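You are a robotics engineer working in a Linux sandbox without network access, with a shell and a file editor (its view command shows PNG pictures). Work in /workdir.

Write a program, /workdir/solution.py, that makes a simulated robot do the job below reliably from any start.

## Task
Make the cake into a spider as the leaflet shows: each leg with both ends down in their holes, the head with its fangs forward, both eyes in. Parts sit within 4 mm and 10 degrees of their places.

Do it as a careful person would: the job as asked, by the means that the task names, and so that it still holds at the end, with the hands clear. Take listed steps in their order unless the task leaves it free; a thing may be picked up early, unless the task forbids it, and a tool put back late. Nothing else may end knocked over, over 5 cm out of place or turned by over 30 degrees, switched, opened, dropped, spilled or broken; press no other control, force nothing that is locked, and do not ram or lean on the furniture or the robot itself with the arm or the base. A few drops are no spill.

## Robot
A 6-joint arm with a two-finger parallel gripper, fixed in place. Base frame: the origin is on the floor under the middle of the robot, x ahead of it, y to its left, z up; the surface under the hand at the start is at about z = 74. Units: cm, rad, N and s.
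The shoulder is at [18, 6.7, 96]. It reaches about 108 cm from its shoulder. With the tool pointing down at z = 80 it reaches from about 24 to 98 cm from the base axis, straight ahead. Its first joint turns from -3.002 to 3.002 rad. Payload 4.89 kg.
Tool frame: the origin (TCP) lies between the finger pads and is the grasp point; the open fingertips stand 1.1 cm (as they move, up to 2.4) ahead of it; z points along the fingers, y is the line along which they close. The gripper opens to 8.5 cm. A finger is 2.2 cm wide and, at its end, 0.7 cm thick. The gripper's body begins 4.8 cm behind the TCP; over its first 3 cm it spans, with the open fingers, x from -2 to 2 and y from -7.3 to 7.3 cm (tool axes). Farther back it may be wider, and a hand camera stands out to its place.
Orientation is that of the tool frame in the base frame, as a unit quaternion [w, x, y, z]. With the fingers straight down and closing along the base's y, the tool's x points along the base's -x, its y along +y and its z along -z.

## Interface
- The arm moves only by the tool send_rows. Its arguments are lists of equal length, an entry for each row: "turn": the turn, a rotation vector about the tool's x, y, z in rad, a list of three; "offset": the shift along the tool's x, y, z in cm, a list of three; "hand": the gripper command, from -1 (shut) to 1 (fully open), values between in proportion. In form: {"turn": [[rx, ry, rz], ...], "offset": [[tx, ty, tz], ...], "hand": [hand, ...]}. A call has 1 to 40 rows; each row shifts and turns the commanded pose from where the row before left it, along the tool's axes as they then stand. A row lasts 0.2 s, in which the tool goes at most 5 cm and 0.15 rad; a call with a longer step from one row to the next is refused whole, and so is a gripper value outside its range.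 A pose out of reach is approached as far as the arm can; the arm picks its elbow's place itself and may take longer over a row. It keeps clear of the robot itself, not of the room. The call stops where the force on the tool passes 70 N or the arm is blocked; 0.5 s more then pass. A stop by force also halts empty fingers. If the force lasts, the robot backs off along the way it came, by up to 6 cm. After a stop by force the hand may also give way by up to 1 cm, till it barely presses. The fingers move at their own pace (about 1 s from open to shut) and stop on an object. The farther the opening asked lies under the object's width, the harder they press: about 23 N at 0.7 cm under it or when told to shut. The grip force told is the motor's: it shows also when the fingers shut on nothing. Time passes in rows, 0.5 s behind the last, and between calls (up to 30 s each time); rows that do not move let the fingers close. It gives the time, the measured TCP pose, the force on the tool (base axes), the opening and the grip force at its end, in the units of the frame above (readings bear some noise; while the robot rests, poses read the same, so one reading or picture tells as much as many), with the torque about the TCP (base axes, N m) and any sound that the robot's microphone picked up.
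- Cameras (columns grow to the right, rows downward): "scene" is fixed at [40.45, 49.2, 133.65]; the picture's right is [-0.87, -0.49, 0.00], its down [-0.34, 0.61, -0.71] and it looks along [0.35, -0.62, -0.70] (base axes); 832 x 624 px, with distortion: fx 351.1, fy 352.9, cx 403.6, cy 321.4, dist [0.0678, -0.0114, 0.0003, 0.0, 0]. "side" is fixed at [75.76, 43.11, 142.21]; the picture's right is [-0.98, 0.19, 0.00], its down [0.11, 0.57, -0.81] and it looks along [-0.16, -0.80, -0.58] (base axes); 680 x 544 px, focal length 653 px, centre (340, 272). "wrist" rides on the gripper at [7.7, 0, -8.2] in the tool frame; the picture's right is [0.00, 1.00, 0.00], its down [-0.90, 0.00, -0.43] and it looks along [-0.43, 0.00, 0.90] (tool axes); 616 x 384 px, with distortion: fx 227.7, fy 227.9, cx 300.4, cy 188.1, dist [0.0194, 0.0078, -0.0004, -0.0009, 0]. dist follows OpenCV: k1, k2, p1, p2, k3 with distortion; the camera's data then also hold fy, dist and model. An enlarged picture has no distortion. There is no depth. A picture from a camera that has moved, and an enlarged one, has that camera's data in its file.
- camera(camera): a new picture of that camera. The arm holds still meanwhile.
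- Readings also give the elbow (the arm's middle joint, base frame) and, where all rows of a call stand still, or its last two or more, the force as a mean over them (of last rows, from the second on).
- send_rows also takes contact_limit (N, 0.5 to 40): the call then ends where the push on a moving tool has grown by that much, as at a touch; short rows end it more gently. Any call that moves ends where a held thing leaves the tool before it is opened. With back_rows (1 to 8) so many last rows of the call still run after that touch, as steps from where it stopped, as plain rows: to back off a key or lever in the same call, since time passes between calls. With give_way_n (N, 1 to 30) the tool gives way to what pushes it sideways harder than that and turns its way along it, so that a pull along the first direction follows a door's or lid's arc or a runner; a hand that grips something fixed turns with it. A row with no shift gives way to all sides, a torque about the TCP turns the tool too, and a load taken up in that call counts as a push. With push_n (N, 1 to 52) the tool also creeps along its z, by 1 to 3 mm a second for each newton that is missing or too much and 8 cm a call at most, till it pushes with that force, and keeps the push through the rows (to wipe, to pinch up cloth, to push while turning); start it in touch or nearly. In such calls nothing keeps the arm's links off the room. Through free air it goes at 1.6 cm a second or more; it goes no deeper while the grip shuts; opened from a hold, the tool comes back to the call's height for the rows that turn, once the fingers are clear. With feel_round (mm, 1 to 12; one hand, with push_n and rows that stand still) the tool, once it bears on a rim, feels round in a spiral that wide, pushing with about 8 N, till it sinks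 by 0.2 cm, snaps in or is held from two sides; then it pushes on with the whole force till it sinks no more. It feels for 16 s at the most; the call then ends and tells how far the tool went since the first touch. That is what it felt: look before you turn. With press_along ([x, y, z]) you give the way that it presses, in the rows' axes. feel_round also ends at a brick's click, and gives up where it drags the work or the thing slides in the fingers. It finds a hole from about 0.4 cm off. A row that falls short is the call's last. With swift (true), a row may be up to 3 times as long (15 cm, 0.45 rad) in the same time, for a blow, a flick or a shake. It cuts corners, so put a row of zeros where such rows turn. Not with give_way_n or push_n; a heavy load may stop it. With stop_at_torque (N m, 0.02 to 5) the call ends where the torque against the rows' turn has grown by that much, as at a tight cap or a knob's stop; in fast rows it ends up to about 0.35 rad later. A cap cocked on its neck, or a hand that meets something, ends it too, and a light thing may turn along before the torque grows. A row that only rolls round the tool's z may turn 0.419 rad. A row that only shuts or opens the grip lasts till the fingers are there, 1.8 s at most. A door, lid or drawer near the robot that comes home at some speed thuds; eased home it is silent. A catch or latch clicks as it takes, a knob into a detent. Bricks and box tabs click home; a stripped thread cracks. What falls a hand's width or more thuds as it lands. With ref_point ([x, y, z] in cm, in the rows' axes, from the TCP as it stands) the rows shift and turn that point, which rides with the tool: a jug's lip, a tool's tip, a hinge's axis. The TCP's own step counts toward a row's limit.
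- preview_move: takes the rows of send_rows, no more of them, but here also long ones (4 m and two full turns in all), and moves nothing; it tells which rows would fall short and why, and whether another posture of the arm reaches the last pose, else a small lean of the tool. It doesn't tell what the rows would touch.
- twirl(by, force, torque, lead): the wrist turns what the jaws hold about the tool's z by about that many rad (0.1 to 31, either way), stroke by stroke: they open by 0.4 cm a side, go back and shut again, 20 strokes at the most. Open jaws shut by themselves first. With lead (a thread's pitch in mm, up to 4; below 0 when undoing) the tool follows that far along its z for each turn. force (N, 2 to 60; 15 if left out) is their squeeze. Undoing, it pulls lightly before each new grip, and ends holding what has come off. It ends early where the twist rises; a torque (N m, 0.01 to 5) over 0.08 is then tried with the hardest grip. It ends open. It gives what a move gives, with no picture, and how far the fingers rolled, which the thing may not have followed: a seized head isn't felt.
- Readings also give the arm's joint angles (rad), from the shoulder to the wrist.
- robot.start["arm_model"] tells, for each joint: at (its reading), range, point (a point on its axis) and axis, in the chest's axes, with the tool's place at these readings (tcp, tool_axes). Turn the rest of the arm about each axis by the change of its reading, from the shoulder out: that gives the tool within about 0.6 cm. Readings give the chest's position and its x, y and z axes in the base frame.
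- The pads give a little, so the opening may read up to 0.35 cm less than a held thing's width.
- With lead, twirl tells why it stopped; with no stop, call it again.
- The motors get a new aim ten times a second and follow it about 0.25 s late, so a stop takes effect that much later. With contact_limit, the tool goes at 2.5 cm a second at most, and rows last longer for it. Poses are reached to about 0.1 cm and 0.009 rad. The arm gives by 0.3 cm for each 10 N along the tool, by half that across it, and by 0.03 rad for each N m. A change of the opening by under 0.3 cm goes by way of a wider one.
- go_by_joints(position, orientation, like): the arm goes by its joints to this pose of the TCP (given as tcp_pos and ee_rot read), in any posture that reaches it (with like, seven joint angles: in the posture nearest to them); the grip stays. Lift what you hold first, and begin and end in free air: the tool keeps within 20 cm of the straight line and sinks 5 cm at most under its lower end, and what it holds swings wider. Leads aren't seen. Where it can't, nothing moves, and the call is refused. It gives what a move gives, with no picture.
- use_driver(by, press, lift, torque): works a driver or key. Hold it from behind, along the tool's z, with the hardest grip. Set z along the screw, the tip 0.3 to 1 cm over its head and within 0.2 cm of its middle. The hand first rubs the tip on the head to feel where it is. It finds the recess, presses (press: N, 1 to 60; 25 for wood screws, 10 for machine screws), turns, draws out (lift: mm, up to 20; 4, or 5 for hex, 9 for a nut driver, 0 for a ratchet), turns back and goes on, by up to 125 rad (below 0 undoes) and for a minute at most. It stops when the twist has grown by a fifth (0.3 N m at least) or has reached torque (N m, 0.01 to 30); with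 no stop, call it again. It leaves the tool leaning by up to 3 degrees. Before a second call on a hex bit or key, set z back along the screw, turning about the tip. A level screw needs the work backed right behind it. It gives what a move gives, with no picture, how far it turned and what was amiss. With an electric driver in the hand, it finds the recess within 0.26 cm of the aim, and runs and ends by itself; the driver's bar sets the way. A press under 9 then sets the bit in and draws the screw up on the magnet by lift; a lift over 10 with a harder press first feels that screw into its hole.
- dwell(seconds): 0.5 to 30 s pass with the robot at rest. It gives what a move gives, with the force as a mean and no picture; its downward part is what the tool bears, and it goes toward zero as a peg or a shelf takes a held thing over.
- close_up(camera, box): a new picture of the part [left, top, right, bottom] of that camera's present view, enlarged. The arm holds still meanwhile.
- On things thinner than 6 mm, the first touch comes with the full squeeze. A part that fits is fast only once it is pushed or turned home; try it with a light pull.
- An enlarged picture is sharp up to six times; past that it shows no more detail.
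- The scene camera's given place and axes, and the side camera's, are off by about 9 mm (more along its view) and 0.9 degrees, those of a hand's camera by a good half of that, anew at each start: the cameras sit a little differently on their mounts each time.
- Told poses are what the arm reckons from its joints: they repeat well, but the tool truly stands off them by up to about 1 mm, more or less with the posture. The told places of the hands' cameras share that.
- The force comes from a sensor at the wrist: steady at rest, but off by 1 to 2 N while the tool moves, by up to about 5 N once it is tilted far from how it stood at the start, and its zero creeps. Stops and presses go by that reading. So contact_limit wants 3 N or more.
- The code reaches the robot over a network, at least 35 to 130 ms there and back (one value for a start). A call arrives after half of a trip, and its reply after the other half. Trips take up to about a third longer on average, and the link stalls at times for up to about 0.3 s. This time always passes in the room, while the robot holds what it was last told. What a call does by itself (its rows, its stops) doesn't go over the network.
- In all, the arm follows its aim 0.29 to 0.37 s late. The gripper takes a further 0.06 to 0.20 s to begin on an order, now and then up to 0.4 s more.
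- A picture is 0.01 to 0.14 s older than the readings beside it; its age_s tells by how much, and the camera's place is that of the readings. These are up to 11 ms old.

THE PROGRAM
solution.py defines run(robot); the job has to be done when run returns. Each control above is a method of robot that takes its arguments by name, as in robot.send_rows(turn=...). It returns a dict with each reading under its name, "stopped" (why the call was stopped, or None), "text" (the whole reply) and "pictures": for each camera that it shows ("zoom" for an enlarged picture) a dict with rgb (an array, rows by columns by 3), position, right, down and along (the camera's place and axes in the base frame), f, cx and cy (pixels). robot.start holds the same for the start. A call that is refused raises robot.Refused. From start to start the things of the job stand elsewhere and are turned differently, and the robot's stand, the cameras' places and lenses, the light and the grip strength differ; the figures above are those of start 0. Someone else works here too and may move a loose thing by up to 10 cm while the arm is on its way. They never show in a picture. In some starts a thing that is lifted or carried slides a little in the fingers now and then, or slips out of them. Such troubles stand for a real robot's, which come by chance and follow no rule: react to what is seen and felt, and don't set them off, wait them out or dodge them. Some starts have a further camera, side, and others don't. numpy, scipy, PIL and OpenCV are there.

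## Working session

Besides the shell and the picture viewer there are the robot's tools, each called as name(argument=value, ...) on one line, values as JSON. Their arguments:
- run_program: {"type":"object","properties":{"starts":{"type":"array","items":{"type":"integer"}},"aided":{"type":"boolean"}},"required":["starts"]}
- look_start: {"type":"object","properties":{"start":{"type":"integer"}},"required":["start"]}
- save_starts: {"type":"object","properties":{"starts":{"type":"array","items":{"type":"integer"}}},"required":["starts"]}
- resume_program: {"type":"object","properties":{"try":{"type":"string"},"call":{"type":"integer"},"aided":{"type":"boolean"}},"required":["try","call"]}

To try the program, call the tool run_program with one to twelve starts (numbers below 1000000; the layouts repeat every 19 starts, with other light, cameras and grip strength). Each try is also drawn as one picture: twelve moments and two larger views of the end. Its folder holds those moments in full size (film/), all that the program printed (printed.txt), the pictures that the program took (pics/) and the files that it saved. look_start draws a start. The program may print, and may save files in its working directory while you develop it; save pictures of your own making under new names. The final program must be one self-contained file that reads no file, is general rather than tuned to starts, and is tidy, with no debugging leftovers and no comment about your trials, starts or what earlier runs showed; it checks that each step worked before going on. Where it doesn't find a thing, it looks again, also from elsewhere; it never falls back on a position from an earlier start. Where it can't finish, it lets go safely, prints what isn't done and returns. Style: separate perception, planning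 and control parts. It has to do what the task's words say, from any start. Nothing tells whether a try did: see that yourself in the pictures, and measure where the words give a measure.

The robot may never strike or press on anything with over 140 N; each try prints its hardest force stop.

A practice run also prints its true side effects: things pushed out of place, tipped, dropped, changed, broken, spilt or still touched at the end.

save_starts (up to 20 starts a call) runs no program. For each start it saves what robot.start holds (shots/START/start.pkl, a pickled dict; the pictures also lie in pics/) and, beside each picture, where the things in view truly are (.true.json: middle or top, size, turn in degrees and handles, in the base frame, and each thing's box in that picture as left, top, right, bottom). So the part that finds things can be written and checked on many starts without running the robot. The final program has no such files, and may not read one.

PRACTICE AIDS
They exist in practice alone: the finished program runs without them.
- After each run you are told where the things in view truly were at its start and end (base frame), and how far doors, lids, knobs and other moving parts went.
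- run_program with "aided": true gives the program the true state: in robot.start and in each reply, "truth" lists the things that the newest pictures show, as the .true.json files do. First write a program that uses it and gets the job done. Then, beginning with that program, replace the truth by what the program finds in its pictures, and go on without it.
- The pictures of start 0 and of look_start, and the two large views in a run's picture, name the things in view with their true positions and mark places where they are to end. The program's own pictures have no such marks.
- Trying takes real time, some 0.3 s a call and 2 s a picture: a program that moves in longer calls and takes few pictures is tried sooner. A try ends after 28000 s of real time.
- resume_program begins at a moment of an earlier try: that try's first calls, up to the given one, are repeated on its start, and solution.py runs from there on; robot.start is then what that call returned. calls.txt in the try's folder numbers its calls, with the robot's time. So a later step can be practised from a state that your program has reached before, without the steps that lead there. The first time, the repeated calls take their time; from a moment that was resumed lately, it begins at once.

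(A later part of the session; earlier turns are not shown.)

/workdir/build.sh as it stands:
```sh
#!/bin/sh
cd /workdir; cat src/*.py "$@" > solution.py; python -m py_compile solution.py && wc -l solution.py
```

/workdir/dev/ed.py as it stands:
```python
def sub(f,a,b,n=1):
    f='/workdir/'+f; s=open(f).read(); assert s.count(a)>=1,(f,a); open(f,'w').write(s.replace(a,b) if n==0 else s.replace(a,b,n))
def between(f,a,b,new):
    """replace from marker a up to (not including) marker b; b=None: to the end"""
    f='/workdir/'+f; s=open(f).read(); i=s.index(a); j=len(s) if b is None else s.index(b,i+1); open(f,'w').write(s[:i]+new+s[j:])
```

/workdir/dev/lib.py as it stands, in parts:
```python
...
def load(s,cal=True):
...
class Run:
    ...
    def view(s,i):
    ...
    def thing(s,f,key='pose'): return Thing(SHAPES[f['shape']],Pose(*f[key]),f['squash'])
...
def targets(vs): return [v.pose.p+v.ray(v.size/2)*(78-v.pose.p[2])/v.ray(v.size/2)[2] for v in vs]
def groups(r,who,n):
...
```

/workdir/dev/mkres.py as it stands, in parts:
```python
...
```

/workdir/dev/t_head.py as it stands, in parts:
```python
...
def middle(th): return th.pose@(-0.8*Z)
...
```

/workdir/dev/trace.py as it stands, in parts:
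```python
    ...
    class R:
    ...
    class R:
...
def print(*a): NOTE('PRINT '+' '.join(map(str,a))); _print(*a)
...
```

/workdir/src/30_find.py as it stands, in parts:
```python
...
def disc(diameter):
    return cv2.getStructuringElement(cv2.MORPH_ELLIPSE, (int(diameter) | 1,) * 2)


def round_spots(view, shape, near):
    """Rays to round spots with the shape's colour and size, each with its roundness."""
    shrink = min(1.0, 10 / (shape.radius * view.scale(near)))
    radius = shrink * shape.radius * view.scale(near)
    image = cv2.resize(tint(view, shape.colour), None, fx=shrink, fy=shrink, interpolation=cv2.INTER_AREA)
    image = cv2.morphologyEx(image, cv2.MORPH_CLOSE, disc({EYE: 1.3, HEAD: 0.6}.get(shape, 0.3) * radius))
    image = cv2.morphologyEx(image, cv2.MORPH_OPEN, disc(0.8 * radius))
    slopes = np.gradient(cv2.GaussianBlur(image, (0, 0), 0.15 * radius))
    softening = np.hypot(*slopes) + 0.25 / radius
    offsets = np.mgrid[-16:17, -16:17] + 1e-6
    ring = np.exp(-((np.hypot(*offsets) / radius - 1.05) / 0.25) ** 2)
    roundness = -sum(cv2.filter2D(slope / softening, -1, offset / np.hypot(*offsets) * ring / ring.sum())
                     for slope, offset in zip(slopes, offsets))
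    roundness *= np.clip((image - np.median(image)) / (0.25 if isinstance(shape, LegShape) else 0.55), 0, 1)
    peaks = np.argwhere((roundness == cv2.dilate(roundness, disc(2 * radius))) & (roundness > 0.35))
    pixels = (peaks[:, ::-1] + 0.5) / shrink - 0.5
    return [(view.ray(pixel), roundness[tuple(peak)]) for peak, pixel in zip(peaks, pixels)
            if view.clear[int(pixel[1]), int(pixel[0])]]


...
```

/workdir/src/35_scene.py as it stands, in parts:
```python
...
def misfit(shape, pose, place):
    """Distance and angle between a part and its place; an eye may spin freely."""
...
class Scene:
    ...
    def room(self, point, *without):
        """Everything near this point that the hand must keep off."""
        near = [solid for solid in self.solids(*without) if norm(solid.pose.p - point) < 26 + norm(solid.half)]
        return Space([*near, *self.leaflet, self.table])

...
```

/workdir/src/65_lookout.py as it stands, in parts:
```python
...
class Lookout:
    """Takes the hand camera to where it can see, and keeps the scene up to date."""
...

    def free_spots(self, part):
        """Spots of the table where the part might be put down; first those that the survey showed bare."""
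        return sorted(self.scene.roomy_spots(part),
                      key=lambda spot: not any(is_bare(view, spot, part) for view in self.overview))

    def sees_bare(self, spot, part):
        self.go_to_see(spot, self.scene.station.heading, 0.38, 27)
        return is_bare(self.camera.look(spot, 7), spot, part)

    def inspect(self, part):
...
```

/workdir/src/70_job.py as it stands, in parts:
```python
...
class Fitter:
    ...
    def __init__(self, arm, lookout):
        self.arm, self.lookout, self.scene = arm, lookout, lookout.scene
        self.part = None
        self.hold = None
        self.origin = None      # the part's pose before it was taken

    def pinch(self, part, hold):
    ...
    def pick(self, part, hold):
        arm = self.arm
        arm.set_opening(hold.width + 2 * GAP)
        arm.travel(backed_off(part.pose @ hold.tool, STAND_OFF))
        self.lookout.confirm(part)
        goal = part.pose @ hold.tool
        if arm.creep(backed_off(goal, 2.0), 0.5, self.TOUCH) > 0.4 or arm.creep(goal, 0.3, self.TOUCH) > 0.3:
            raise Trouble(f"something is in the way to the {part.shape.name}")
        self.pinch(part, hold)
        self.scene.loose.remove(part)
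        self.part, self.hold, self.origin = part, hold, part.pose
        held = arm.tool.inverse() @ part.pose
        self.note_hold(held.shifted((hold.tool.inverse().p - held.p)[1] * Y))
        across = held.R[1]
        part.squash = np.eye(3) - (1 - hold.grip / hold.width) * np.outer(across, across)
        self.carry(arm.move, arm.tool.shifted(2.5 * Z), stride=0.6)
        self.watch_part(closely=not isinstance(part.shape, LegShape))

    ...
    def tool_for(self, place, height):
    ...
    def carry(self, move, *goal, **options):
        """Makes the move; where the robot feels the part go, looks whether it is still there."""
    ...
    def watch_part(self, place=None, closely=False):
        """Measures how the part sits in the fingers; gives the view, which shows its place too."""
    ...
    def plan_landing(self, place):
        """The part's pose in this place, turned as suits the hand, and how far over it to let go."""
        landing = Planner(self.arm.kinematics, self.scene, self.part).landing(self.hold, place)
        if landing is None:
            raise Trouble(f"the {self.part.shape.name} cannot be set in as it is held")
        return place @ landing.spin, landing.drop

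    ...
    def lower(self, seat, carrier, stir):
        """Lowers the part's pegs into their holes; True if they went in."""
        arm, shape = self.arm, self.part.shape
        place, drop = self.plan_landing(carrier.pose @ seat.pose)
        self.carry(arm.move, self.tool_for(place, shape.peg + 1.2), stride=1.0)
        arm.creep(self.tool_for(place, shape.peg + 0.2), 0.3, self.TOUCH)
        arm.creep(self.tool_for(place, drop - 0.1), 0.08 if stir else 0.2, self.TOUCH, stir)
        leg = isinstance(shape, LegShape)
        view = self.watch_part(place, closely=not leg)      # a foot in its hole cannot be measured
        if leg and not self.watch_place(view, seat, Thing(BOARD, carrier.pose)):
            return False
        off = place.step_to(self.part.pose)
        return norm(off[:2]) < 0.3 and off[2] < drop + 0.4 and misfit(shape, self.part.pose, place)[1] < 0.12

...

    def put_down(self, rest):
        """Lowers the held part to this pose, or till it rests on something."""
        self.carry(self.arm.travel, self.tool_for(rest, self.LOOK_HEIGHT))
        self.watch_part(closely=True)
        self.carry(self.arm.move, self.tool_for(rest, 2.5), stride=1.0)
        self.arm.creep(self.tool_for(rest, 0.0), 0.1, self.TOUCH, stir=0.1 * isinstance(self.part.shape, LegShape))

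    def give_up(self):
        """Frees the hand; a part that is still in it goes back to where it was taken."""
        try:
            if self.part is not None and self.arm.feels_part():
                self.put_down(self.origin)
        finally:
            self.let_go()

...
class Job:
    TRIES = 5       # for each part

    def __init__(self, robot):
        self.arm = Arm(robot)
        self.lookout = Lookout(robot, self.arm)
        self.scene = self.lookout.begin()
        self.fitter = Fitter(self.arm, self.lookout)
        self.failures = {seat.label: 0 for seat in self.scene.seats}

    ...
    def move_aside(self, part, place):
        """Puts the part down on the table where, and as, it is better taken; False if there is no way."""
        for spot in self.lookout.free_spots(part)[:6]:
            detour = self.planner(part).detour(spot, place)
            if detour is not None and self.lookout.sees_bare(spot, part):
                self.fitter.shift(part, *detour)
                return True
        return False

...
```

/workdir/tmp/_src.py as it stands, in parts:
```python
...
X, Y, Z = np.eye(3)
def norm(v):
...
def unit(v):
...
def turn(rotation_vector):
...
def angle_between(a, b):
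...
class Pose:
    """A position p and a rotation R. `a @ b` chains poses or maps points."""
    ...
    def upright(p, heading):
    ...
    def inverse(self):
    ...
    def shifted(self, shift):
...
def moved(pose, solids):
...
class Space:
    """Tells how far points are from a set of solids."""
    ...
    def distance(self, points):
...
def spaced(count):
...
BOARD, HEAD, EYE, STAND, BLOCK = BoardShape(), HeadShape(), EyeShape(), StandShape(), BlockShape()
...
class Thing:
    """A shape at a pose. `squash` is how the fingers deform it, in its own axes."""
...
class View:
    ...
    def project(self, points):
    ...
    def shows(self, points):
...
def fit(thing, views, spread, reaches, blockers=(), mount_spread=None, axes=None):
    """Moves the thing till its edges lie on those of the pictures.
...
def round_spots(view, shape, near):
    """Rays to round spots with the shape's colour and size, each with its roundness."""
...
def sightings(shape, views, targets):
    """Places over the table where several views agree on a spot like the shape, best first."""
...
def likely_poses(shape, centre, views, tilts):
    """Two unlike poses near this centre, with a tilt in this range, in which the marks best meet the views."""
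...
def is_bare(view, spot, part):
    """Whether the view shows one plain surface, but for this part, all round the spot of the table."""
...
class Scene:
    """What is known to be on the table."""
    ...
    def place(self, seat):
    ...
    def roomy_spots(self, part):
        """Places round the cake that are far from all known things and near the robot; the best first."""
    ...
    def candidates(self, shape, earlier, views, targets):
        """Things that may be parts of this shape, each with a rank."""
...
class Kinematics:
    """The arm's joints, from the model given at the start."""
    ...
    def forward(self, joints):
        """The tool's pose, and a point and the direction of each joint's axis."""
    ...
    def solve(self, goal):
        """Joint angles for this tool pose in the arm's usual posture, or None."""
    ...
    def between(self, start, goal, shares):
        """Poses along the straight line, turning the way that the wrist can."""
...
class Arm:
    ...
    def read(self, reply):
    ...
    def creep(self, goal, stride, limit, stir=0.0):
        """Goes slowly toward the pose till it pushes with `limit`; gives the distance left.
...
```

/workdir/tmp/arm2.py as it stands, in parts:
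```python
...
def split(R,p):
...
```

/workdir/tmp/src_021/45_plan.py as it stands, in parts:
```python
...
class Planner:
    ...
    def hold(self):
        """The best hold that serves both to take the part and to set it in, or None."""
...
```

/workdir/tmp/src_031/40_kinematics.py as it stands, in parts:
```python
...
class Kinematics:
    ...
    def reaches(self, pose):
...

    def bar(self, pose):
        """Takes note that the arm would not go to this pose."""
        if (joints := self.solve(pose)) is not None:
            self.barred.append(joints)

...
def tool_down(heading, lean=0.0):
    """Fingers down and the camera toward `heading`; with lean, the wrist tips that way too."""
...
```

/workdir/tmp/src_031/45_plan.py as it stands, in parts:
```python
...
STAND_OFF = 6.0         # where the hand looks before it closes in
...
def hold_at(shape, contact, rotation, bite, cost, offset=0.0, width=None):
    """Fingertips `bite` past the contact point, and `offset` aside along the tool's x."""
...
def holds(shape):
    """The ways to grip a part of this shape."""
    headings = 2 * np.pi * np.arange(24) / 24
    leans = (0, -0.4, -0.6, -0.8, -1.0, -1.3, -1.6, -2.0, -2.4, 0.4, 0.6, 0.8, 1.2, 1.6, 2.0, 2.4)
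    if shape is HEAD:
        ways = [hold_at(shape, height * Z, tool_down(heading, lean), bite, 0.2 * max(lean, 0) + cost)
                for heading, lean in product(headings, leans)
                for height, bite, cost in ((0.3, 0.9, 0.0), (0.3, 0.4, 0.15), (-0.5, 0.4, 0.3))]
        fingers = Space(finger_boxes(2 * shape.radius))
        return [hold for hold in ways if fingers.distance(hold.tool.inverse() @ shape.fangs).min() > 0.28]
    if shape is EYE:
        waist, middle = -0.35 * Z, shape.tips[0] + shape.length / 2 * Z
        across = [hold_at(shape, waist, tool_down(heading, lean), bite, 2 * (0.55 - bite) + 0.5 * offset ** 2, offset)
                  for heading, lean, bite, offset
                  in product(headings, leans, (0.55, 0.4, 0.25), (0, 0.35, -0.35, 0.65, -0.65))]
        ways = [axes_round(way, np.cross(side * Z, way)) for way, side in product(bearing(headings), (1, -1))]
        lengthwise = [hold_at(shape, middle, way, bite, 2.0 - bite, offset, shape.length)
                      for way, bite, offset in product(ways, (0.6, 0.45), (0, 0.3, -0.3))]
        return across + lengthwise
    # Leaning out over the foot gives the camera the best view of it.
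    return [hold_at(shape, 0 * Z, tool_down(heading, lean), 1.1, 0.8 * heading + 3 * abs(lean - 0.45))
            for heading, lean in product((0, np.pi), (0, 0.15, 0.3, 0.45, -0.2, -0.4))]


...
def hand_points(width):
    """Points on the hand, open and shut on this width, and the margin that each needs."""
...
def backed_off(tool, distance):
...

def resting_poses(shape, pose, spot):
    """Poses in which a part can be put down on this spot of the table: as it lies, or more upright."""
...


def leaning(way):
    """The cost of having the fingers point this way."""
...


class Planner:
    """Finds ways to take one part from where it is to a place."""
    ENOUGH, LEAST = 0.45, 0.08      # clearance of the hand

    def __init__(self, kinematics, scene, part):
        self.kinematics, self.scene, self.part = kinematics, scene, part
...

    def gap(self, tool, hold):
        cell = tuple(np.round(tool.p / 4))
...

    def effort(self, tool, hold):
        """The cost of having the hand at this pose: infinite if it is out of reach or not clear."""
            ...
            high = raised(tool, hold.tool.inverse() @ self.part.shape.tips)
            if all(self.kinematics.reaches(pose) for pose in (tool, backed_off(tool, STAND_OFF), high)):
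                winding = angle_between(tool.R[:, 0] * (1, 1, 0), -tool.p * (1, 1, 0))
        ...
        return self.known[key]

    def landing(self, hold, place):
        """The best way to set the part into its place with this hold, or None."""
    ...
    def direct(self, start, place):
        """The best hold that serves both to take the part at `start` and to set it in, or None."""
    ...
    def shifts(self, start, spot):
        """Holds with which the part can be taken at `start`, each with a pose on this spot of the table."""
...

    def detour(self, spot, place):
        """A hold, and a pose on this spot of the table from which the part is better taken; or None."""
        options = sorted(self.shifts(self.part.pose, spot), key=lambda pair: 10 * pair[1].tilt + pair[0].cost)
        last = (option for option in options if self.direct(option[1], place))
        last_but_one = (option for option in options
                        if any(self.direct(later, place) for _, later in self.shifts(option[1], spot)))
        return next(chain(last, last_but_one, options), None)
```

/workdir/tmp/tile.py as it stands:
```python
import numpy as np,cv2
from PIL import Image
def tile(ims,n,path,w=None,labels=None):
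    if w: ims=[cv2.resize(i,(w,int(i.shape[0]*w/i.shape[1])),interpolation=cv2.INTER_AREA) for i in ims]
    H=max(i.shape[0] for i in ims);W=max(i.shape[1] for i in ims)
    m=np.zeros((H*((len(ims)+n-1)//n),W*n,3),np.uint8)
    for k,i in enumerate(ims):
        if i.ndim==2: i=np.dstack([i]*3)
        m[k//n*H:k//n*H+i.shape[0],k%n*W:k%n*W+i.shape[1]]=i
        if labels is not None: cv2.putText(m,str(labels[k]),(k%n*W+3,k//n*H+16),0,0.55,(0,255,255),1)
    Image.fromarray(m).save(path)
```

View /workdir/tmp/a.png

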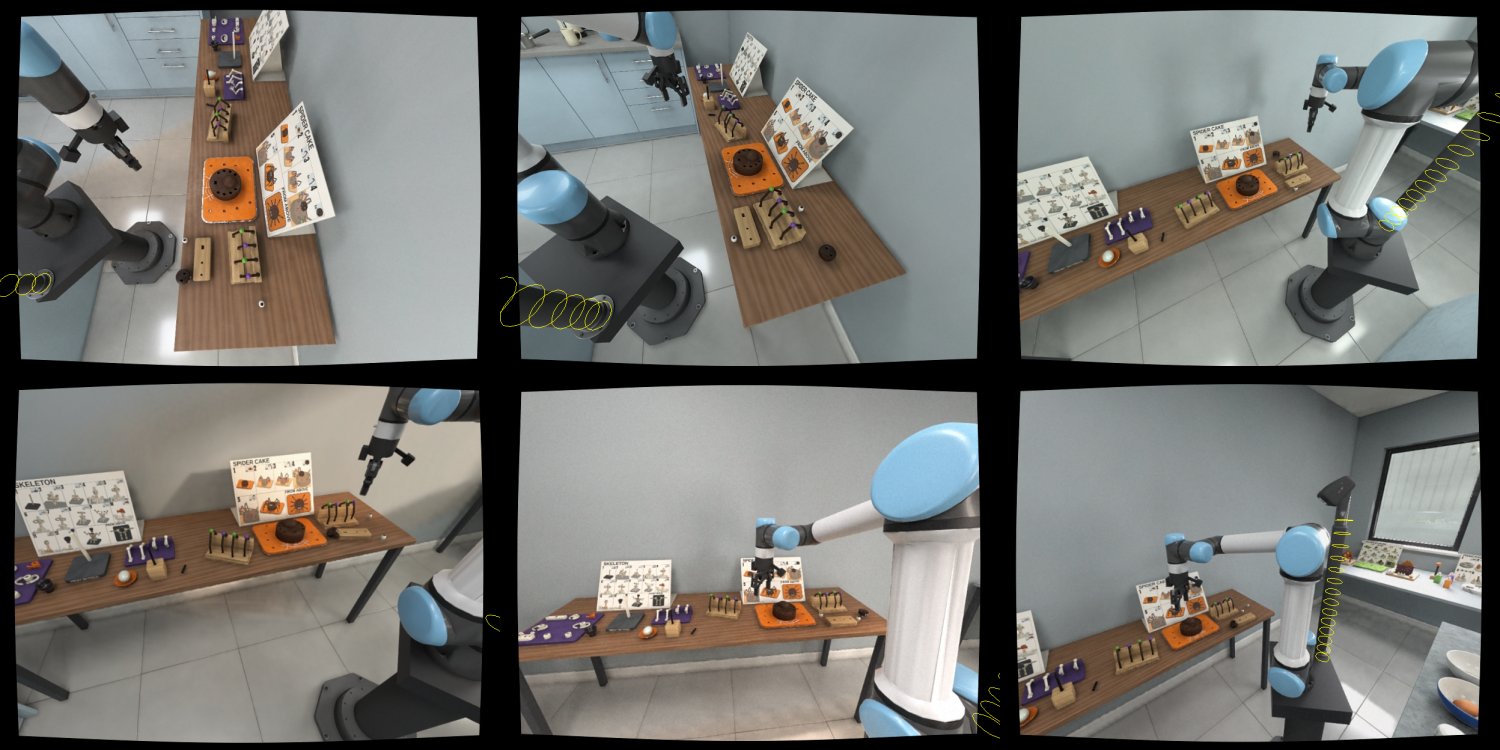

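```bash
cd /workdir; cat > tmp/v.py <<'E'
exec(open('dev/lib.py').read())
r=Run('033_start47'); st=pickle.load(open('shots/47/start.pkl','rb')); K=Kinematics(st)
tool=Pose(*r.log['views'][21]['tool']); f=[f for f in r.fits if f['views']==[21]][0]; prior,seen=Pose(*f['prior']),Pose(*f['pose'])
goal=prior.shifted(-1.0*Z)@(seen.inverse()@tool); print('goal',goal.p,np.degrees(angle_between(goal.R[:,2],-Z)))
for p in K.between(tool,goal,np.linspace(0,1,6)):
    q=K.solve(p); print(p.p,round(np.degrees(angle_between(p.R[:,2],-Z))),q[:5],K.forward(q)[1][3])
print([(t['centre'],t['tilt']) for i in range(84,96) for t in r.log['views'][i]['truth'] if 'head' in t['name']][:1])
vs=[r.view(i) for i in range(84,96)]; print([(np.round(p),round(s,1)) for p,s in sightings(HEAD,vs,targets(vs))])
c=np.array([18.6,-51.6,76]); ims=[]
for v in vs:
    if v.shows(c[None])[0]:
        u=v.project(c).astype(int); im=np.pad(v.rgb,((80,80),(80,80),(0,0))); ims.append(cv2.resize(im[u[1]:u[1]+160,u[0]:u[0]+160],(320,320)))
tile(ims,4,'tmp/a.png')
E
python tmp/v.py
```

```text
goal [ 20.334 -48.022  79.117] 87.04823564432861
[ 19.76 -48.49  81.17] 47 [-1.223  0.57   2.242  3.112  2.349] [ 18.798 -33.251  94.678]
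[ 19.875 -48.396  80.759] 57 [-1.177  0.714  2.258  3.436  2.485] [ 19.877 -31.545  89.485]
[ 19.99  -48.303  80.349] 66 [-1.137  0.873  2.218  3.721  2.622] [ 21.154 -31.051  84.154]
[ 20.104 -48.209  79.938] 75 [-1.106  1.02   2.13   3.955  2.755] [ 22.727 -31.775  79.045]
[ 20.219 -48.116  79.528] 82 [-1.083  1.14   2.005  4.141  2.88 ] [ 24.643 -33.665  74.536]
[ 20.334 -48.022  79.117] 87 [-1.069  1.231  1.857  4.298  2.995] [ 26.9   -36.618  71.008]
[([18.6, -51.6, 75.9], 180)]
[(array([ 63., -26.,  77.]), np.float64(1.1)), (array([ 63., -45.,  80.]), np.float64(1.0)), (array([ 19., -51.,  75.]), np.float64(0.9)), (array([ 74., -35.,  80.]), np.float64(0.9)), (array([ 57., -26.,  82.]), np.float64(0.7)), (array([ 65., -23.,  78.]), np.float64(0.5)), (array([ 47., -48.,  75.]), np.float64(0.4)), (array([102.,  11.,  77.]), np.float64(0.4)), (array([ 61., -16.,  79.]), np.float64(0.3)), (array([ 69., -19.,  76.]), np.float64(0.3)), (array([ 63., -17.,  78.]), np.float64(0.3)), (array([ 55., -22.,  79.]), np.float64(0.3)), (array([ 41., -54.,  79.]), np.float64(0.2))]
```

View /workdir/tmp/a.png

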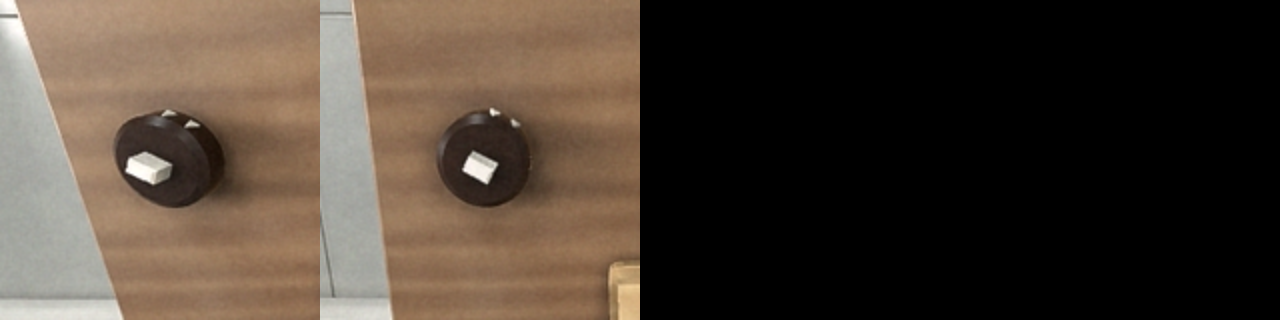

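```bash
cd /workdir; cat > tmp/v.py <<'E'
exec(open('dev/lib.py').read())
r=Run('033_start47'); board=r.thing([f for f in r.fits if f['shape']=='cake board'][0]); sc=Scene(board)
for s in sc.seats[:8]: sc.fitted[s.label]=Thing(s.shape,sc.place(s))
vs=[r.view(i) for i in range(84,96)]
for rank,p in sc.candidates(HEAD,[],vs,targets(vs)): print(round(rank,2),p.pose.p,round(np.degrees(p.pose.tilt)))
p=[p for p,s in sightings(HEAD,vs,targets(vs))][2]; near=[v for v in vs if v.shows(p[None])[0]]; print(p,len(near))
for tl in ((0, 0.3), (0.3, 1.1), (1.1, 2.4), (2.7, np.pi)):
    for pose in likely_poses(HEAD,p,near,tl):
        th=Thing(HEAD,pose); q=fit(th,near,[0.5] * 3 + [0.3] * 3, (0.6, 0.4, 0.3, 0.2, 0.15)); print(tl,pose.p,round(np.degrees(pose.tilt)),round(q,2),th.pose.p,round(np.degrees(th.pose.tilt)))
E
python tmp/v.py
```

```text
1.35 [ 18.641 -51.593  75.283] 179
[ 62.751 -44.738  79.549] 5
(0, 0.3) [ 61.372 -45.005  76.39 ] 4 0.25 [ 61.608 -45.185  76.058] 6
(0, 0.3) [ 62.238 -43.709  76.452] 10 0.23 [ 62.17  -43.973  76.571] 19
(0.3, 1.1) [ 62.129 -43.778  76.665] 5 0.26 [ 62.113 -43.915  76.72 ] 21
(0.3, 1.1) [ 62.229 -43.6    76.493] 16 0.25 [ 62.002 -43.826  76.528] 36
(1.1, 2.4) [ 62.31  -43.825  75.833] 94 0.31 [ 62.437 -44.019  75.714] 77
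(1.1, 2.4) [ 62.264 -43.79   76.532] 85 0.27 [ 62.117 -43.689  76.496] 79
(2.7, 3.141592653589793) [ 61.962 -44.353  76.397] 169 0.33 [ 62.257 -44.343  76.184] 161
(2.7, 3.141592653589793) [ 61.513 -44.59   76.749] 159 0.33 [ 61.658 -44.9    76.382] 147
```

```bash
cd /workdir; cat > tmp/v.py <<'E'
exec(open('dev/lib.py').read())
r=Run('033_start47'); board=r.thing([f for f in r.fits if f['shape']=='cake board'][0]); sc=Scene(board)
for s in sc.seats[:8]: sc.fitted[s.label]=Thing(s.shape,sc.place(s))
vs=[r.view(i) for i in range(84,96)]
show=lambda:print([(np.round(p).tolist(),round(float(s),2)) for p,s in sightings(HEAD,vs,targets(vs))[:4]],r.mount.error.p*1000)
show(); show()
list(sc.candidates(HEAD,[],vs,targets(vs))); show()
c=np.array([18.64,-51.59,75.28])
for i,(v,t) in enumerate(zip(vs,targets(vs))):
    for ray,ro in round_spots(v,HEAD,t):
        if norm(np.cross(c-v.pose.p,ray))<3: print(i,round(norm(np.cross(c-v.pose.p,ray)),2),ro)
print([ (f['views'][0],np.round(f['mount'][0],4).tolist()) for f in r.fits[::12]])
E
python tmp/v.py
```

```text
[([63.0, -26.0, 77.0], 1.11), ([63.0, -45.0, 80.0], 0.98), ([19.0, -51.0, 75.0], 0.9), ([74.0, -35.0, 80.0], 0.88)] [ 653.859   90.483 -609.972]
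[([63.0, -26.0, 77.0], 1.11), ([63.0, -45.0, 80.0], 0.98), ([19.0, -51.0, 75.0], 0.9), ([74.0, -35.0, 80.0], 0.88)] [ 653.859   90.483 -609.972]
[([63.0, -26.0, 76.0], 1.06), ([74.0, -35.0, 79.0], 0.93), ([63.0, -45.0, 80.0], 0.92), ([56.0, -24.0, 84.0], 0.58)] [ 653.859   90.483 -609.972]
6 1.15 0.6326437538859311
7 0.32 0.7992413860090284
[(0, [0.6539, 0.0905, -0.61]), (20, [0.6539, 0.0905, -0.61]), (61, [0.6539, 0.0905, -0.61])]
```

```bash
cd /workdir; python - <<'E'
import sys; sys.path.insert(0,'dev')
from ed import *
sub('src/30_find.py','(int(diameter) | 1,) * 2','(round(diameter) | 1,) * 2')
E
cat > tmp/v.py <<'E'
exec(open('dev/lib.py').read())
src=open('src/30_find.py').read()
names=[n.split('/')[-1] for p in ('025_*','027_*','031_*','033_*') for n in sorted(glob.glob('runs/'+p))]
cases=[]
for n in names:
    r=Run(n)
    for g in groups(r,'survey',12):
        T=[t for i in g for t in r.log['views'][i]['truth'] if 'head' in t['name']]
        if T and T[0]['centre'][2]<79: cases.append((n,g[0],T[0],[r.view(i) for i in g]))
for cl,op in ((0.3,.8),(0.6,.8),(0.8,.8),(1.0,.8),(0.8,.6),(0.8,1.0)):
    exec(src.replace('HEAD: 0.6',f'HEAD: {cl}').replace('disc(0.8 * radius)',f'disc({op} * radius)'))
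    res=[]
    for n,g,T,vs in cases:
        S=sightings(HEAD,vs,targets(vs)); k=[(i,s,norm((p-T['centre'])[:2])) for i,(p,s) in enumerate(S) if norm(p-T['centre'])<3]
        res.append(k[0] if k else (99,0,9))
    res=np.array(res); print(cl,op,len(res),'missed',(res[:,0]==99).sum(),'rank',np.sort(res[:,0])[-5:],'score',np.sort(res[:,1])[:5].round(2),res[:,1].mean().round(2),'err',np.sort(res[:,2])[-4:].round(2))
E
python tmp/v.py
```

```text
0.3 0.8 46 missed 1 rank [ 2.  2.  2.  5. 99.] score [0.   0.65 1.   1.02 1.07] 1.67 err [0.98 0.98 2.07 9.  ]
0.6 0.8 46 missed 0 rank [0. 0. 0. 1. 3.] score [0.9  1.02 1.04 1.21 1.31] 1.82 err [0.74 0.89 0.92 1.05]
0.8 0.8 46 missed 0 rank [0. 1. 1. 1. 1.] score [0.99 1.03 1.04 1.27 1.3 ] 1.81 err [0.79 0.8  1.05 1.08]
1.0 0.8 46 missed 0 rank [0. 0. 1. 1. 1.] score [0.99 1.03 1.04 1.27 1.3 ] 1.8 err [0.74 0.79 1.02 1.11]
0.8 0.6 46 missed 0 rank [0. 1. 1. 1. 1.] score [0.99 1.02 1.04 1.26 1.31] 1.81 err [0.8  0.94 1.04 1.09]
0.8 1.0 46 missed 0 rank [0. 0. 0. 1. 1.] score [0.98 1.02 1.02 1.26 1.27] 1.8 err [0.74 0.78 1.02 1.08]
```

```bash
cd /workdir; python - <<'E'
import sys; sys.path.insert(0,'dev')
from ed import *
sub('src/30_find.py','HEAD: 0.6}','HEAD: 0.8}')
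sub('src/35_scene.py','< 26 + norm(solid.half)','< 36 + norm(solid.half)')
between('src/45_plan.py','''        ways = [hold_at(shape, height * Z''','''        fingers = Space''','''        # The head swings in the fingers unless the pads cover its rim on both sides of the middle.
        depths = ((0.3, 0.9, 0, 0.0), (0.3, 0.4, 0, 0.15), (0, 0.5, 0.55, 0.3), (0, 0.5, -0.55, 0.3))
        ways = [hold_at(shape, height * Z, tool_down(heading, lean), bite, 0.2 * max(lean, 0) + cost, offset)
                for heading, lean, (height, bite, offset, cost) in product(headings, (*leans, 2.2, -2.2), depths)]
''')
between('src/45_plan.py','def resting_poses','def leaning','''def laid_on(shape, rotation, spot):
    """The pose of a part, turned this way, that just touches the table at the spot."""
    depth = 1000 - Space(moved(Pose(R=rotation), shape.solids)).distance(-1000 * Z[None])[0]
    return Pose(spot + depth * Z, rotation)


def resting_poses(shape, pose, spot):
    """Poses in which a part can be put down on this spot of the table: as it lies, or more upright."""
    level_axis = unit(np.cross(pose.R[:, 2], Z)) if np.sin(pose.tilt) > 0.1 else pose.R[:, 1]
    for tilt in (0.0, *((0.8, 1.1, np.pi / 2) if shape is HEAD else ()), pose.tilt):
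        for heading in 2 * np.pi * spaced(12) if tilt <= pose.tilt else ():
            yield laid_on(shape, turn(heading * Z) @ turn((pose.tilt - tilt) * level_axis) @ pose.R, spot)


''')
between('src/45_plan.py','    def gap(self','    def effort','''    def room(self, tool):
        cell = tuple(np.round(tool.p / 4))
        if cell not in self.rooms:
            self.rooms[cell] = self.scene.room(tool.p, self.part)
        return self.rooms[cell]

    def gap(self, tool, hold):
        points, margins = hand_points(hold.width)
        return (self.room(tool).distance(tool @ points) - margins).min()

    def suits_arm(self, tool):
        """Whether the arm reaches the pose, with its wrist joints clear of everything."""
        return (self.kinematics.reaches(tool)
                and self.room(tool).distance(self.kinematics.wrist(tool)).min() > self.WRIST_ROOM)

''')
sub('src/45_plan.py','''    ENOUGH, LEAST = 0.45, 0.08      # clearance of the hand
''','''    ENOUGH, LEAST = 0.45, 0.08      # clearance of the hand
    WRIST_ROOM = 7.5                # round the middle of each wrist joint
''')
sub('src/45_plan.py','if all(self.kinematics.reaches(pose) for pose in (tool, backed_off(tool, STAND_OFF), high)):','if all(self.suits_arm(pose) for pose in (tool, backed_off(tool, STAND_OFF), high)):')
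sub('src/40_kinematics.py','''    def bar(self''','''    def wrist(self, pose):
        """Where the first two wrist joints are, for a pose within reach."""
        return self.forward(self.solve(pose))[1][3:5]

    def bar(self''')
between('src/70_job.py','    def put_down','    def give_up','''    def put_down(self, rest):
        """Lowers the held part to this pose, or till it rests on something; as it hangs, if it has swung far."""
        shape = self.part.shape
        self.carry(self.arm.travel, rest.shifted(self.LOOK_HEIGHT * Z) @ self.first_hold.tool)
        self.watch_part(closely=True)
        if not self.planner().suits_arm(self.tool_for(rest, 0.0)) or misfit(shape, self.part.pose, rest)[1] > 0.3:
            rest = laid_on(shape, self.part.pose.R, np.append(rest.p[:2], self.scene.table_height))
        self.carry(self.arm.move, self.tool_for(rest, 2.5), stride=1.0)
        self.arm.creep(self.tool_for(rest, 0.0), 0.1, self.TOUCH, stir=0.1 * isinstance(shape, LegShape))

''')
sub('src/70_job.py','''        self.hold = None
        self.origin = None      # the part's pose before it was taken
''','''        self.hold = None        # as last measured
        self.first_hold = None  # as the part was taken
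        self.origin = None      # the part's pose before it was taken

    def planner(self):
        return Planner(self.arm.kinematics, self.scene, self.part)
''')
sub('src/70_job.py','self.part, self.hold, self.origin = part, hold, part.pose','self.part, self.hold, self.first_hold, self.origin = part, hold, hold, part.pose')
sub('src/70_job.py','landing = Planner(self.arm.kinematics, self.scene, self.part).landing(self.hold, place)','landing = self.planner().landing(self.hold, place)')
sub('src/70_job.py','TRIES = 5 ','TRIES = 8 ')
sub('src/70_job.py','off[2] < drop + 0.4','off[2] < drop + 0.45')
E
cat dev/t_plan2.py; cat dev/t_plan3.py
```

```text
exec(open('/workdir/dev/lib.py').read())
rng=np.random.default_rng(int(sys.argv[1]))
def scene_of(s):
    V,T,m,b=load(s); vs=V['board'][:1]+V['survey']; K=Kinematics(pickle.load(open(f'shots/{s}/start.pkl','rb')))
    sc=Scene(b); sc.take_stock(vs,targets(vs),[]); return K,sc,vs
def rest(shape,tilt,spot):
    R=turn(rng.uniform(0,7)*Z)@turn(tilt*X)@turn(rng.uniform(0,7)*Z)
    d=1000-Space(moved(Pose(R=R),shape.solids)).distance(-1000*Z[None])[0]; return Pose(spot+d*Z,R)
if __name__=='__main__':
 for s in ([13,0],[14,3])[int(sys.argv[1])]:
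    K,sc,vs=scene_of(s); sc.loose=[]
    for seat in sc.seats:
        if seat.shape in(HEAD,EYE) and seat.label!='left eye':
          for tilt in ((1.45,np.pi) if seat.shape is HEAD else (1.72,)):
            out=[]
            for k in range(3):
                while True:
                    spot=sc.station@(rng.uniform(-18,17),rng.uniform(13,52),0)
                    if Space(sc.solids()+sc.leaflet).distance(spot[None]+Z)[0]>seat.shape.radius+1.5: break
                part=Thing(seat.shape,rest(seat.shape,tilt,spot)); sc.set_straight(part); sc.loose=[part]; t0=time.time(); txt=''
                for n in range(5):
                    pl=Planner(K,sc,part); h=pl.direct(part.pose,sc.place(seat)); d=lambda t:round(np.degrees(angle_between(t.R[:,2],-Z)))
                    if h: txt+=f'D{d(part.pose@h.tool)}/{d(h.tool)}'; break
                    dt=pl.detour(sc.free_spots(part)[0],sc.place(seat))
                    if dt is None: txt+=f'NONE{np.round(sc.station.inverse()@spot)[:2]}'; break
                    txt+=f's{d(part.pose@dt[0].tool)}/{d(dt[1]@dt[0].tool)}t{np.degrees(dt[1].tilt):.0f} '; part.pose=dt[1]; sc.set_straight(part)
                out.append(txt+(f'({time.time()-t0:.0f}s)' if time.time()-t0>3 else '')); sc.loose=[]
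            print(s,seat.label,round(np.degrees(tilt)),' | '.join(out),flush=True)
        sc.fitted[seat.label]=Thing(seat.shape,sc.place(seat))
exec(open('/workdir/dev/t_plan2.py').read().split("if __name__")[0])
K,sc,vs=scene_of(sorted(DATA)[0]); sc.loose=[]
for seat in sc.seats:
    if seat.shape is EYE:
        for k in range(8):
            spot=sc.station@(rng.uniform(-5,12),rng.uniform(36,48),0)
            part=Thing(EYE,rest(EYE,1.72,spot)); sc.set_straight(part); sc.loose=[part]; t0=time.time()
            pl=Planner(K,sc,part); h=pl.direct(part.pose,sc.place(seat)); d=lambda t:round(np.degrees(angle_between(t.R[:,2],-Z)))
            if h:
                w=h.tool.inverse()@(-.35*Z)
                print(seat.label,f'D{d(part.pose@h.tool)}/{d(h.tool)} w={h.width} bite={fingertip(h.width)-w[2]:.2f} off={w[0]:.2f} drop={pl.landing(h,sc.place(seat)).drop:.1f}',f'{time.time()-t0:.1f}s',flush=True)
            else:
                print(seat.label,'none',f'{time.time()-t0:.1f}s'); t0=time.time(); dt=pl.detour(sc.free_spots(part)[0],sc.place(seat))
                if dt:
                    h=dt[0]; w=h.tool.inverse()@(-.35*Z)
                    print(f'   s{d(part.pose@dt[0].tool)}/{d(dt[1]@dt[0].tool)}t{np.degrees(dt[1].tilt):.0f} w={h.width} bite={fingertip(h.width)-w[2]:.2f} off={w[0]:.2f}',f'{time.time()-t0:.1f}s',flush=True)
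        sc.loose=[]
    sc.fitted[seat.label]=Thing(seat.shape,sc.place(seat))
```

```bash
cd /workdir; sed -i 's/sc.free_spots(part)\[0\]/[q for q in sc.roomy_spots(part) if (sc.station.inverse()@q)[0]<12 and (sc.station.inverse()@q)[1]<51][0]/' dev/t_plan2.py dev/t_plan3.py; export OMP_NUM_THREADS=1 OPENBLAS_NUM_THREADS=1; (timeout 500 python dev/t_plan2.py 0 > tmp/p0.txt 2>&1 &  timeout 500 python dev/t_plan2.py 1 > tmp/p1.txt 2>&1; wait); cat tmp/p0.txt tmp/p1.txt; python dev/mkres.py 47 031_start47 'lambda l: "leg" in l'
```

```text
13 head 83 s33/57t0 D0/0 | s32/39t46 D33/23 | s10/29t46 D30/23(3s)
13 head 180 NONE[-13.  41.] | s42/49t90 D44/46 | s42/48t90 D46/46
13 right eye 99 s7/7t99 s53/46t0 D0/0(63s) | s7/7t99 s53/46t0 D0/0(66s) | s7/7t99 s53/46t0 D0/0(58s)
0 head 83 s40/46t0 D0/0 | D52/34 | s35/57t0 D0/0
0 head 180 s42/48t90 D44/46 | s42/48t90 D44/46 | s42/48t90 D44/46
0 right eye 99 s53/46t0 D0/0(36s) | s41/57t0 D0/0(36s) | s53/46t0 D0/0(37s)
14 head 83 s43/46t0 D0/0 | s27/57t0 D0/0 | D49/34
14 head 180 s42/42t180 s42/42t180 s42/42t180 s42/42t180 s42/42t180 (11s) | s42/42t180 s42/42t180 s42/42t180 s42/42t180 s42/42t180 (11s) | NONE[-13.  45.]
14 right eye 99 s9/9t99 s7/7t99 s7/7t99 s7/7t99 s7/7t99 (54s) | s7/7t99 s7/7t99 s7/7t99 s7/7t99 s7/7t99 (54s) | s7/7t99 s7/7t99 s7/7t99 s7/7t99 s7/7t99 (57s)
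3 head 83 s30/57t0 D0/0 | s26/36t46 D31/23 | D50/34
3 head 180 s42/48t90 D36/57 | s42/48t90 D56/34 | s54/39t90 D46/46(3s)
3 right eye 99 NONE[-15.  32.] | s7/7t99 s53/46t0 D0/0(62s) | s7/7t99 s41/57t0 D0/0(64s)
1910 solution.py
8
```

```bash
cd /workdir; python - <<'E'
import sys; sys.path.insert(0,'dev')
from ed import *
sub('src/45_plan.py','(*leans, 2.2, -2.2)','(*leans, 2.2, -2.2, np.pi)')
between('src/45_plan.py','    def detour(self',None,'''    def detour(self, spot, place):
        """A hold, and a pose on this spot from which the part gets to its place in one hold or two; or None."""
        options = sorted(self.shifts(self.part.pose, spot), key=lambda pair: 10 * pair[1].tilt + pair[0].cost)
        last = (option for option in options if self.direct(option[1], place))
        last_but_one = (option for option in options
                        if any(self.direct(later, place) for _, later in self.shifts(option[1], spot)))
        return next(chain(last, last_but_one), None)
''')
between('src/65_lookout.py','    def free_spots','    def sees_bare','''    def free_spots(self, part):
        """Spots of the table, apart from each other, that the survey showed bare; the best first."""
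        spots = []
        for spot in self.scene.roomy_spots(part):
            if all(norm(spot - other) > 5 for other in spots) and any(is_bare(v, spot, part) for v in self.overview):
                spots.append(spot)
        return spots

''')
sub('src/70_job.py','''        for spot in self.lookout.free_spots(part)[:6]:
            detour = self.planner(part).detour(spot, place)
''','''        planner = self.planner(part)
        for spot in self.lookout.free_spots(part)[:8]:
            detour = planner.detour(spot, place)
''')
between('dev/t_plan2.py',"                    dt=pl.detour","                    if dt is None","""                    lk=Lookout.__new__(Lookout); lk.scene=sc; lk.overview=vs
                    for j,q in enumerate(lk.free_spots(part)[:8]):
                        if dt:=pl.detour(q,sc.place(seat)): txt+=f'#{j}{np.round(q[:2]).astype(int)}'; break
""")
sub('dev/t_plan2.py','for k in range(3):','for k in range(2):')
E
export OMP_NUM_THREADS=1 OPENBLAS_NUM_THREADS=1; (timeout 550 python dev/t_plan2.py 0 > tmp/p0.txt 2>&1 &  timeout 550 python dev/t_plan2.py 1 > tmp/p1.txt 2>&1; wait); cat tmp/p0.txt tmp/p1.txt; python dev/mkres.py 47 031_start47 'lambda l: "leg" in l'
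```

```text
13 head 83 #0[ 15 -67]s33/57t0 D0/0 | #0[ 15 -67]s32/39t46 D33/23
13 head 180 #0[ 15 -67]s54/39t90 D44/46(3s) | #0[ 15 -67]s0/0t180 #0[ 15 -67]s42/48t90 D46/46(4s)
13 right eye 99 #0[ 15 -67]s7/7t99 #0[ 15 -67]s53/46t0 D0/0(63s) | #0[ 15 -67]s7/7t99 #0[ 15 -67]s53/46t0 D0/0(57s)
0 head 83 D42/46 | #0[ 24 -62]s25/35t46 D26/23
0 head 180 #0[ 24 -62]s42/48t90 D46/46(3s) | #0[ 24 -62]s42/48t90 D36/57
0 right eye 99 #0[ 24 -62]s7/7t99 #0[ 24 -62]s41/57t0 D0/0(58s) | #0[ 24 -62]s7/7t99 #0[ 24 -62]s41/57t0 D0/0(58s)
14 head 83 #0[ 11 -74]s34/57t0 D0/0 | #0[ 11 -74]s26/57t0 D0/0
14 head 180 #0[ 11 -74]s42/49t90 #0[ 11 -74]s33/57t0 D0/0(4s) | #3[ 55 -13]s0/0t180 #0[ 11 -74]s54/36t90 D56/34(22s)
14 right eye 99 #0[ 11 -74]s7/7t99 #0[ 11 -74]s53/46t0 D0/0(70s) | #0[ 11 -74]s53/46t0 D0/0(44s)
3 head 83 #0[ 71 -11]s32/57t0 D0/0 | D42/46
3 head 180 #0[ 71 -11]s42/48t90 D46/46(3s) | #0[ 71 -11]s42/48t90 D36/57(3s)
3 right eye 99 #0[ 71 -11]s21/21t99 #0[ 71 -11]s53/46t0 D0/0(91s) | #0[ 71 -11]s7/7t99 #0[ 71 -11]s53/46t0 D0/0(82s)
1914 solution.py
8
```

resume_program(try="031_start47", call=276, aided=true)

```text
start 47: the program ran to its end; ended at 852 s after 161 calls; force stops 0; side effects: none; picture: runs/034_start47/film.png
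truly, at the start (base frame, cm): long chocolate leg middle [84.2, 6.8, 80.2], turned 144.0 degrees; short chocolate leg middle [82.0, 2.5, 79.6], turned 144.0 degrees; long chocolate leg middle [78.6, -0.9, 80.2], turned 144.0 degrees; short chocolate leg middle [76.4, -5.3, 79.6], turned 144.0 degrees; long chocolate leg middle [43.7, -42.9, 80.2], turned 138.0 degrees; short chocolate leg middle [41.1, -47.0, 79.6], turned 138.0 degrees; long chocolate leg middle [37.3, -50.0, 80.2], turned 138.0 degrees; short chocolate leg middle [34.6, -54.1, 79.6], turned 138.0 degrees; chocolate spider head middle [50.2, -57.9, 75.9], turned -173.0 degrees; sugar eye middle [33.9, -28.8, 75.5], turned 126.0 degrees; sugar eye middle [40.9, -60.7, 75.5], turned 25.0 degrees; drying block middle [38.5, -47.9, 77.1], turned -132.0 degrees; topper stand middle [33.2, -36.0, 75.1], turned -135.0 degrees
truly, at the end (base frame, cm): long chocolate leg middle [62.1, -13.3, 80.2], turned 77.0 degrees; short chocolate leg middle [67.6, -19.0, 79.6], turned 21.0 degrees; long chocolate leg middle [68.9, -23.0, 80.2], turned -7.0 degrees; short chocolate leg middle [54.1, -27.1, 79.6], turned -139.0 degrees; long chocolate leg middle [61.2, -30.6, 80.2], turned -83.0 degrees; short chocolate leg middle [57.2, -29.4, 79.6], turned -111.0 degrees; long chocolate leg middle [51.5, -23.9, 80.2], turned -167.0 degrees; short chocolate leg middle [65.4, -15.8, 79.6], turned 49.0 degrees; chocolate spider head middle [57.3, -19.0, 80.6], turned -136.0 degrees; sugar eye middle [56.4, -19.7, 82.8], turned 153.0 degrees; sugar eye middle [58.0, -18.1, 82.8], turned 106.0 degrees; cake board middle [61.0, -22.7, 78.4], turned -135.0 degrees; leaflet middle [76.5, -40.9, 87.3], turned -137.0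 degrees; drying block middle [79.6, 1.3, 77.1], turned -126.0 degrees; topper stand middle [33.2, -36.0, 75.1], turned -135.0 degrees; drying block middle [38.5, -47.9, 77.1], turned -132.0 degrees
The spider is complete.
```

```bash
cd /workdir; python dev/brief.py '034_*' | cut -c1-200; grep -n -E "^==|^inspect|NOTE" runs/031_start11/trace.txt | tail -22 | cut -c1-140; python dev/mkres.py 11 031_start11 'lambda l: l!="right eye"'
```

```text
##### 034_start47
  survey 0 legs; head [ 26.4 -62. 75.3] t179; eye [ 40.9 -60.7 76. ] t0; eye [ 33.9 -28.8 76. ] t0 stand=True
  inspect: head [ 26.41 -61.88  75.39] t180
  NOTE bare v18 [ 18. -50.  74.] True
SH t576 c41 L47: F1.02 h71 h86
  inspect: head [ 18.26 -49.62  76.7 ] t93
H t635 c67 L57: F1.90 h92(v26 -0.2,0.0,0.1 r0,3,0) h85 h91 h100(v29 -0.1,-0.0,0.1 r-0,-3,-0) OKd0.3
  inspect: eye [ 33.86 -28.75  76.02] t0
LE t719 c103 L0: F0.96 h84 h84 h84 stop h90 OK
  inspect: eye [ 40.87 -60.65  76.02] t0
RE t791 c133 L0: F0.70 h77 h95 h89 h86 OKd0.3
  PRINT The spider is complete.
  end t=852.2 cpu=52
261:NOTE bare v126 [ 14. -64.  74.] False
266:inspect: eye [ 22.64 -63.53  75.04] t96
267:NOTE bare v142 [ 23. -64.  74.] False
268:NOTE bare v143 [ 23. -72.  74.] False
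269:NOTE bare v144 [ 27. -76.  74.] False
270:NOTE bare v145 [ 18. -68.  74.] False
271:NOTE bare v146 [ 18. -59.  74.] False
272:NOTE bare v147 [ 14. -64.  74.] False
277:inspect: eye [ 22.64 -63.53  75.07] t96
278:NOTE bare v163 [ 23. -64.  74.] False
279:NOTE bare v164 [ 23. -72.  74.] False
280:NOTE bare v165 [ 27. -76.  74.] False
281:NOTE bare v166 [ 18. -68.  74.] False
282:NOTE bare v167 [ 18. -59.  74.] False
283:NOTE bare v168 [ 14. -64.  74.] False
288:inspect: eye [ 22.64 -63.55  75.  ] t96
289:NOTE bare v184 [ 23. -64.  74.] False
290:NOTE bare v185 [ 23. -72.  74.] False
291:NOTE bare v186 [ 27. -76.  74.] False
292:NOTE bare v187 [ 18. -68.  74.] False
293:NOTE bare v188 [ 18. -59.  74.] False
294:NOTE bare v189 [ 14. -64.  74.] False
1914 solution.py
8
```

resume_program(try="031_start11", call=321, aided=true)

```text
start 11: the program ran to its end; ended at 949 s after 124 calls; force stops 0; side effects: none; picture: runs/035_start11/film.png
truly, at the start (base frame, cm): long chocolate leg middle [86.9, -8.4, 80.2], turned 111.0 degrees; short chocolate leg middle [82.7, -10.9, 79.6], turned 111.0 degrees; long chocolate leg middle [78.0, -11.8, 80.2], turned 111.0 degrees; short chocolate leg middle [73.8, -14.3, 79.6], turned 111.0 degrees; long chocolate leg middle [49.4, -57.0, 80.2], turned 141.0 degrees; short chocolate leg middle [47.0, -61.3, 79.6], turned 141.0 degrees; long chocolate leg middle [43.4, -64.5, 80.2], turned 141.0 degrees; short chocolate leg middle [40.9, -68.7, 79.6], turned 141.0 degrees; chocolate spider head middle [20.3, -60.9, 75.9], turned -107.0 degrees; sugar eye middle [38.0, -74.2, 75.5], turned -146.0 degrees; sugar eye middle [43.9, -53.1, 75.0], turned 43.0 degrees; drying block middle [80.0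, -10.5, 77.1], turned -159.0 degrees
truly, at the end (base frame, cm): long chocolate leg middle [62.1, -27.5, 80.2], turned 78.0 degrees; short chocolate leg middle [65.4, -30.0, 79.6], turned 49.0 degrees; long chocolate leg middle [68.8, -37.1, 80.2], turned -7.0 degrees; short chocolate leg middle [67.6, -33.2, 79.6], turned 21.0 degrees; long chocolate leg middle [61.2, -44.8, 80.2], turned -83.0 degrees; short chocolate leg middle [57.2, -43.5, 79.6], turned -112.0 degrees; long chocolate leg middle [51.5, -38.0, 80.2], turned -167.0 degrees; short chocolate leg middle [54.1, -41.3, 79.6], turned -139.0 degrees; chocolate spider head middle [57.2, -33.2, 80.6], turned -136.0 degrees; sugar eye middle [56.2, -33.9, 82.8], turned -58.0 degrees; sugar eye middle [57.9, -32.3, 82.8], turned -13.0 degrees; cake board middle [61.0, -36.9, 78.4], turned -135.0 degrees; leaflet middle [83.5, -47.8, 87.3], turned -134.0 degrees; drying block middle [80.0, -10.5, 77.1], turned -159.0 degrees; topper stand middle [35.7, -47.9, 75.1], turned -108.0 degrees; drying block middle [44.5, -62.3, 77.1], turned -129.0 degrees
The spider is complete.
```

```bash
cd /workdir; python dev/brief.py '035_*' | cut -c1-220; ./build.sh dev/trace.py
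```

```text
##### 035_start11
  survey 0 legs; eye [ 43.6 -52.8 75.1] t101 stand=True
  inspect: eye [ 43.56 -52.8   75.07] t98
  NOTE bare v18 [ 23. -64.  74.] True
SE t727 c41 L17: F0.66 h85 h88
  inspect: eye [ 22.74 -63.59  75.06] t96
  NOTE bare v25 [ 23. -64.  74.] True
SE t810 c69 L57: F0.94 h93 h92
  inspect: eye [ 22.7  -63.61  76.01] t0
RE t880 c96 L0: F0.54 h90 h95 h97 h89 OKd0.3
  PRINT The spider is complete.
  end t=949.0 cpu=83
1887 solution.py
```

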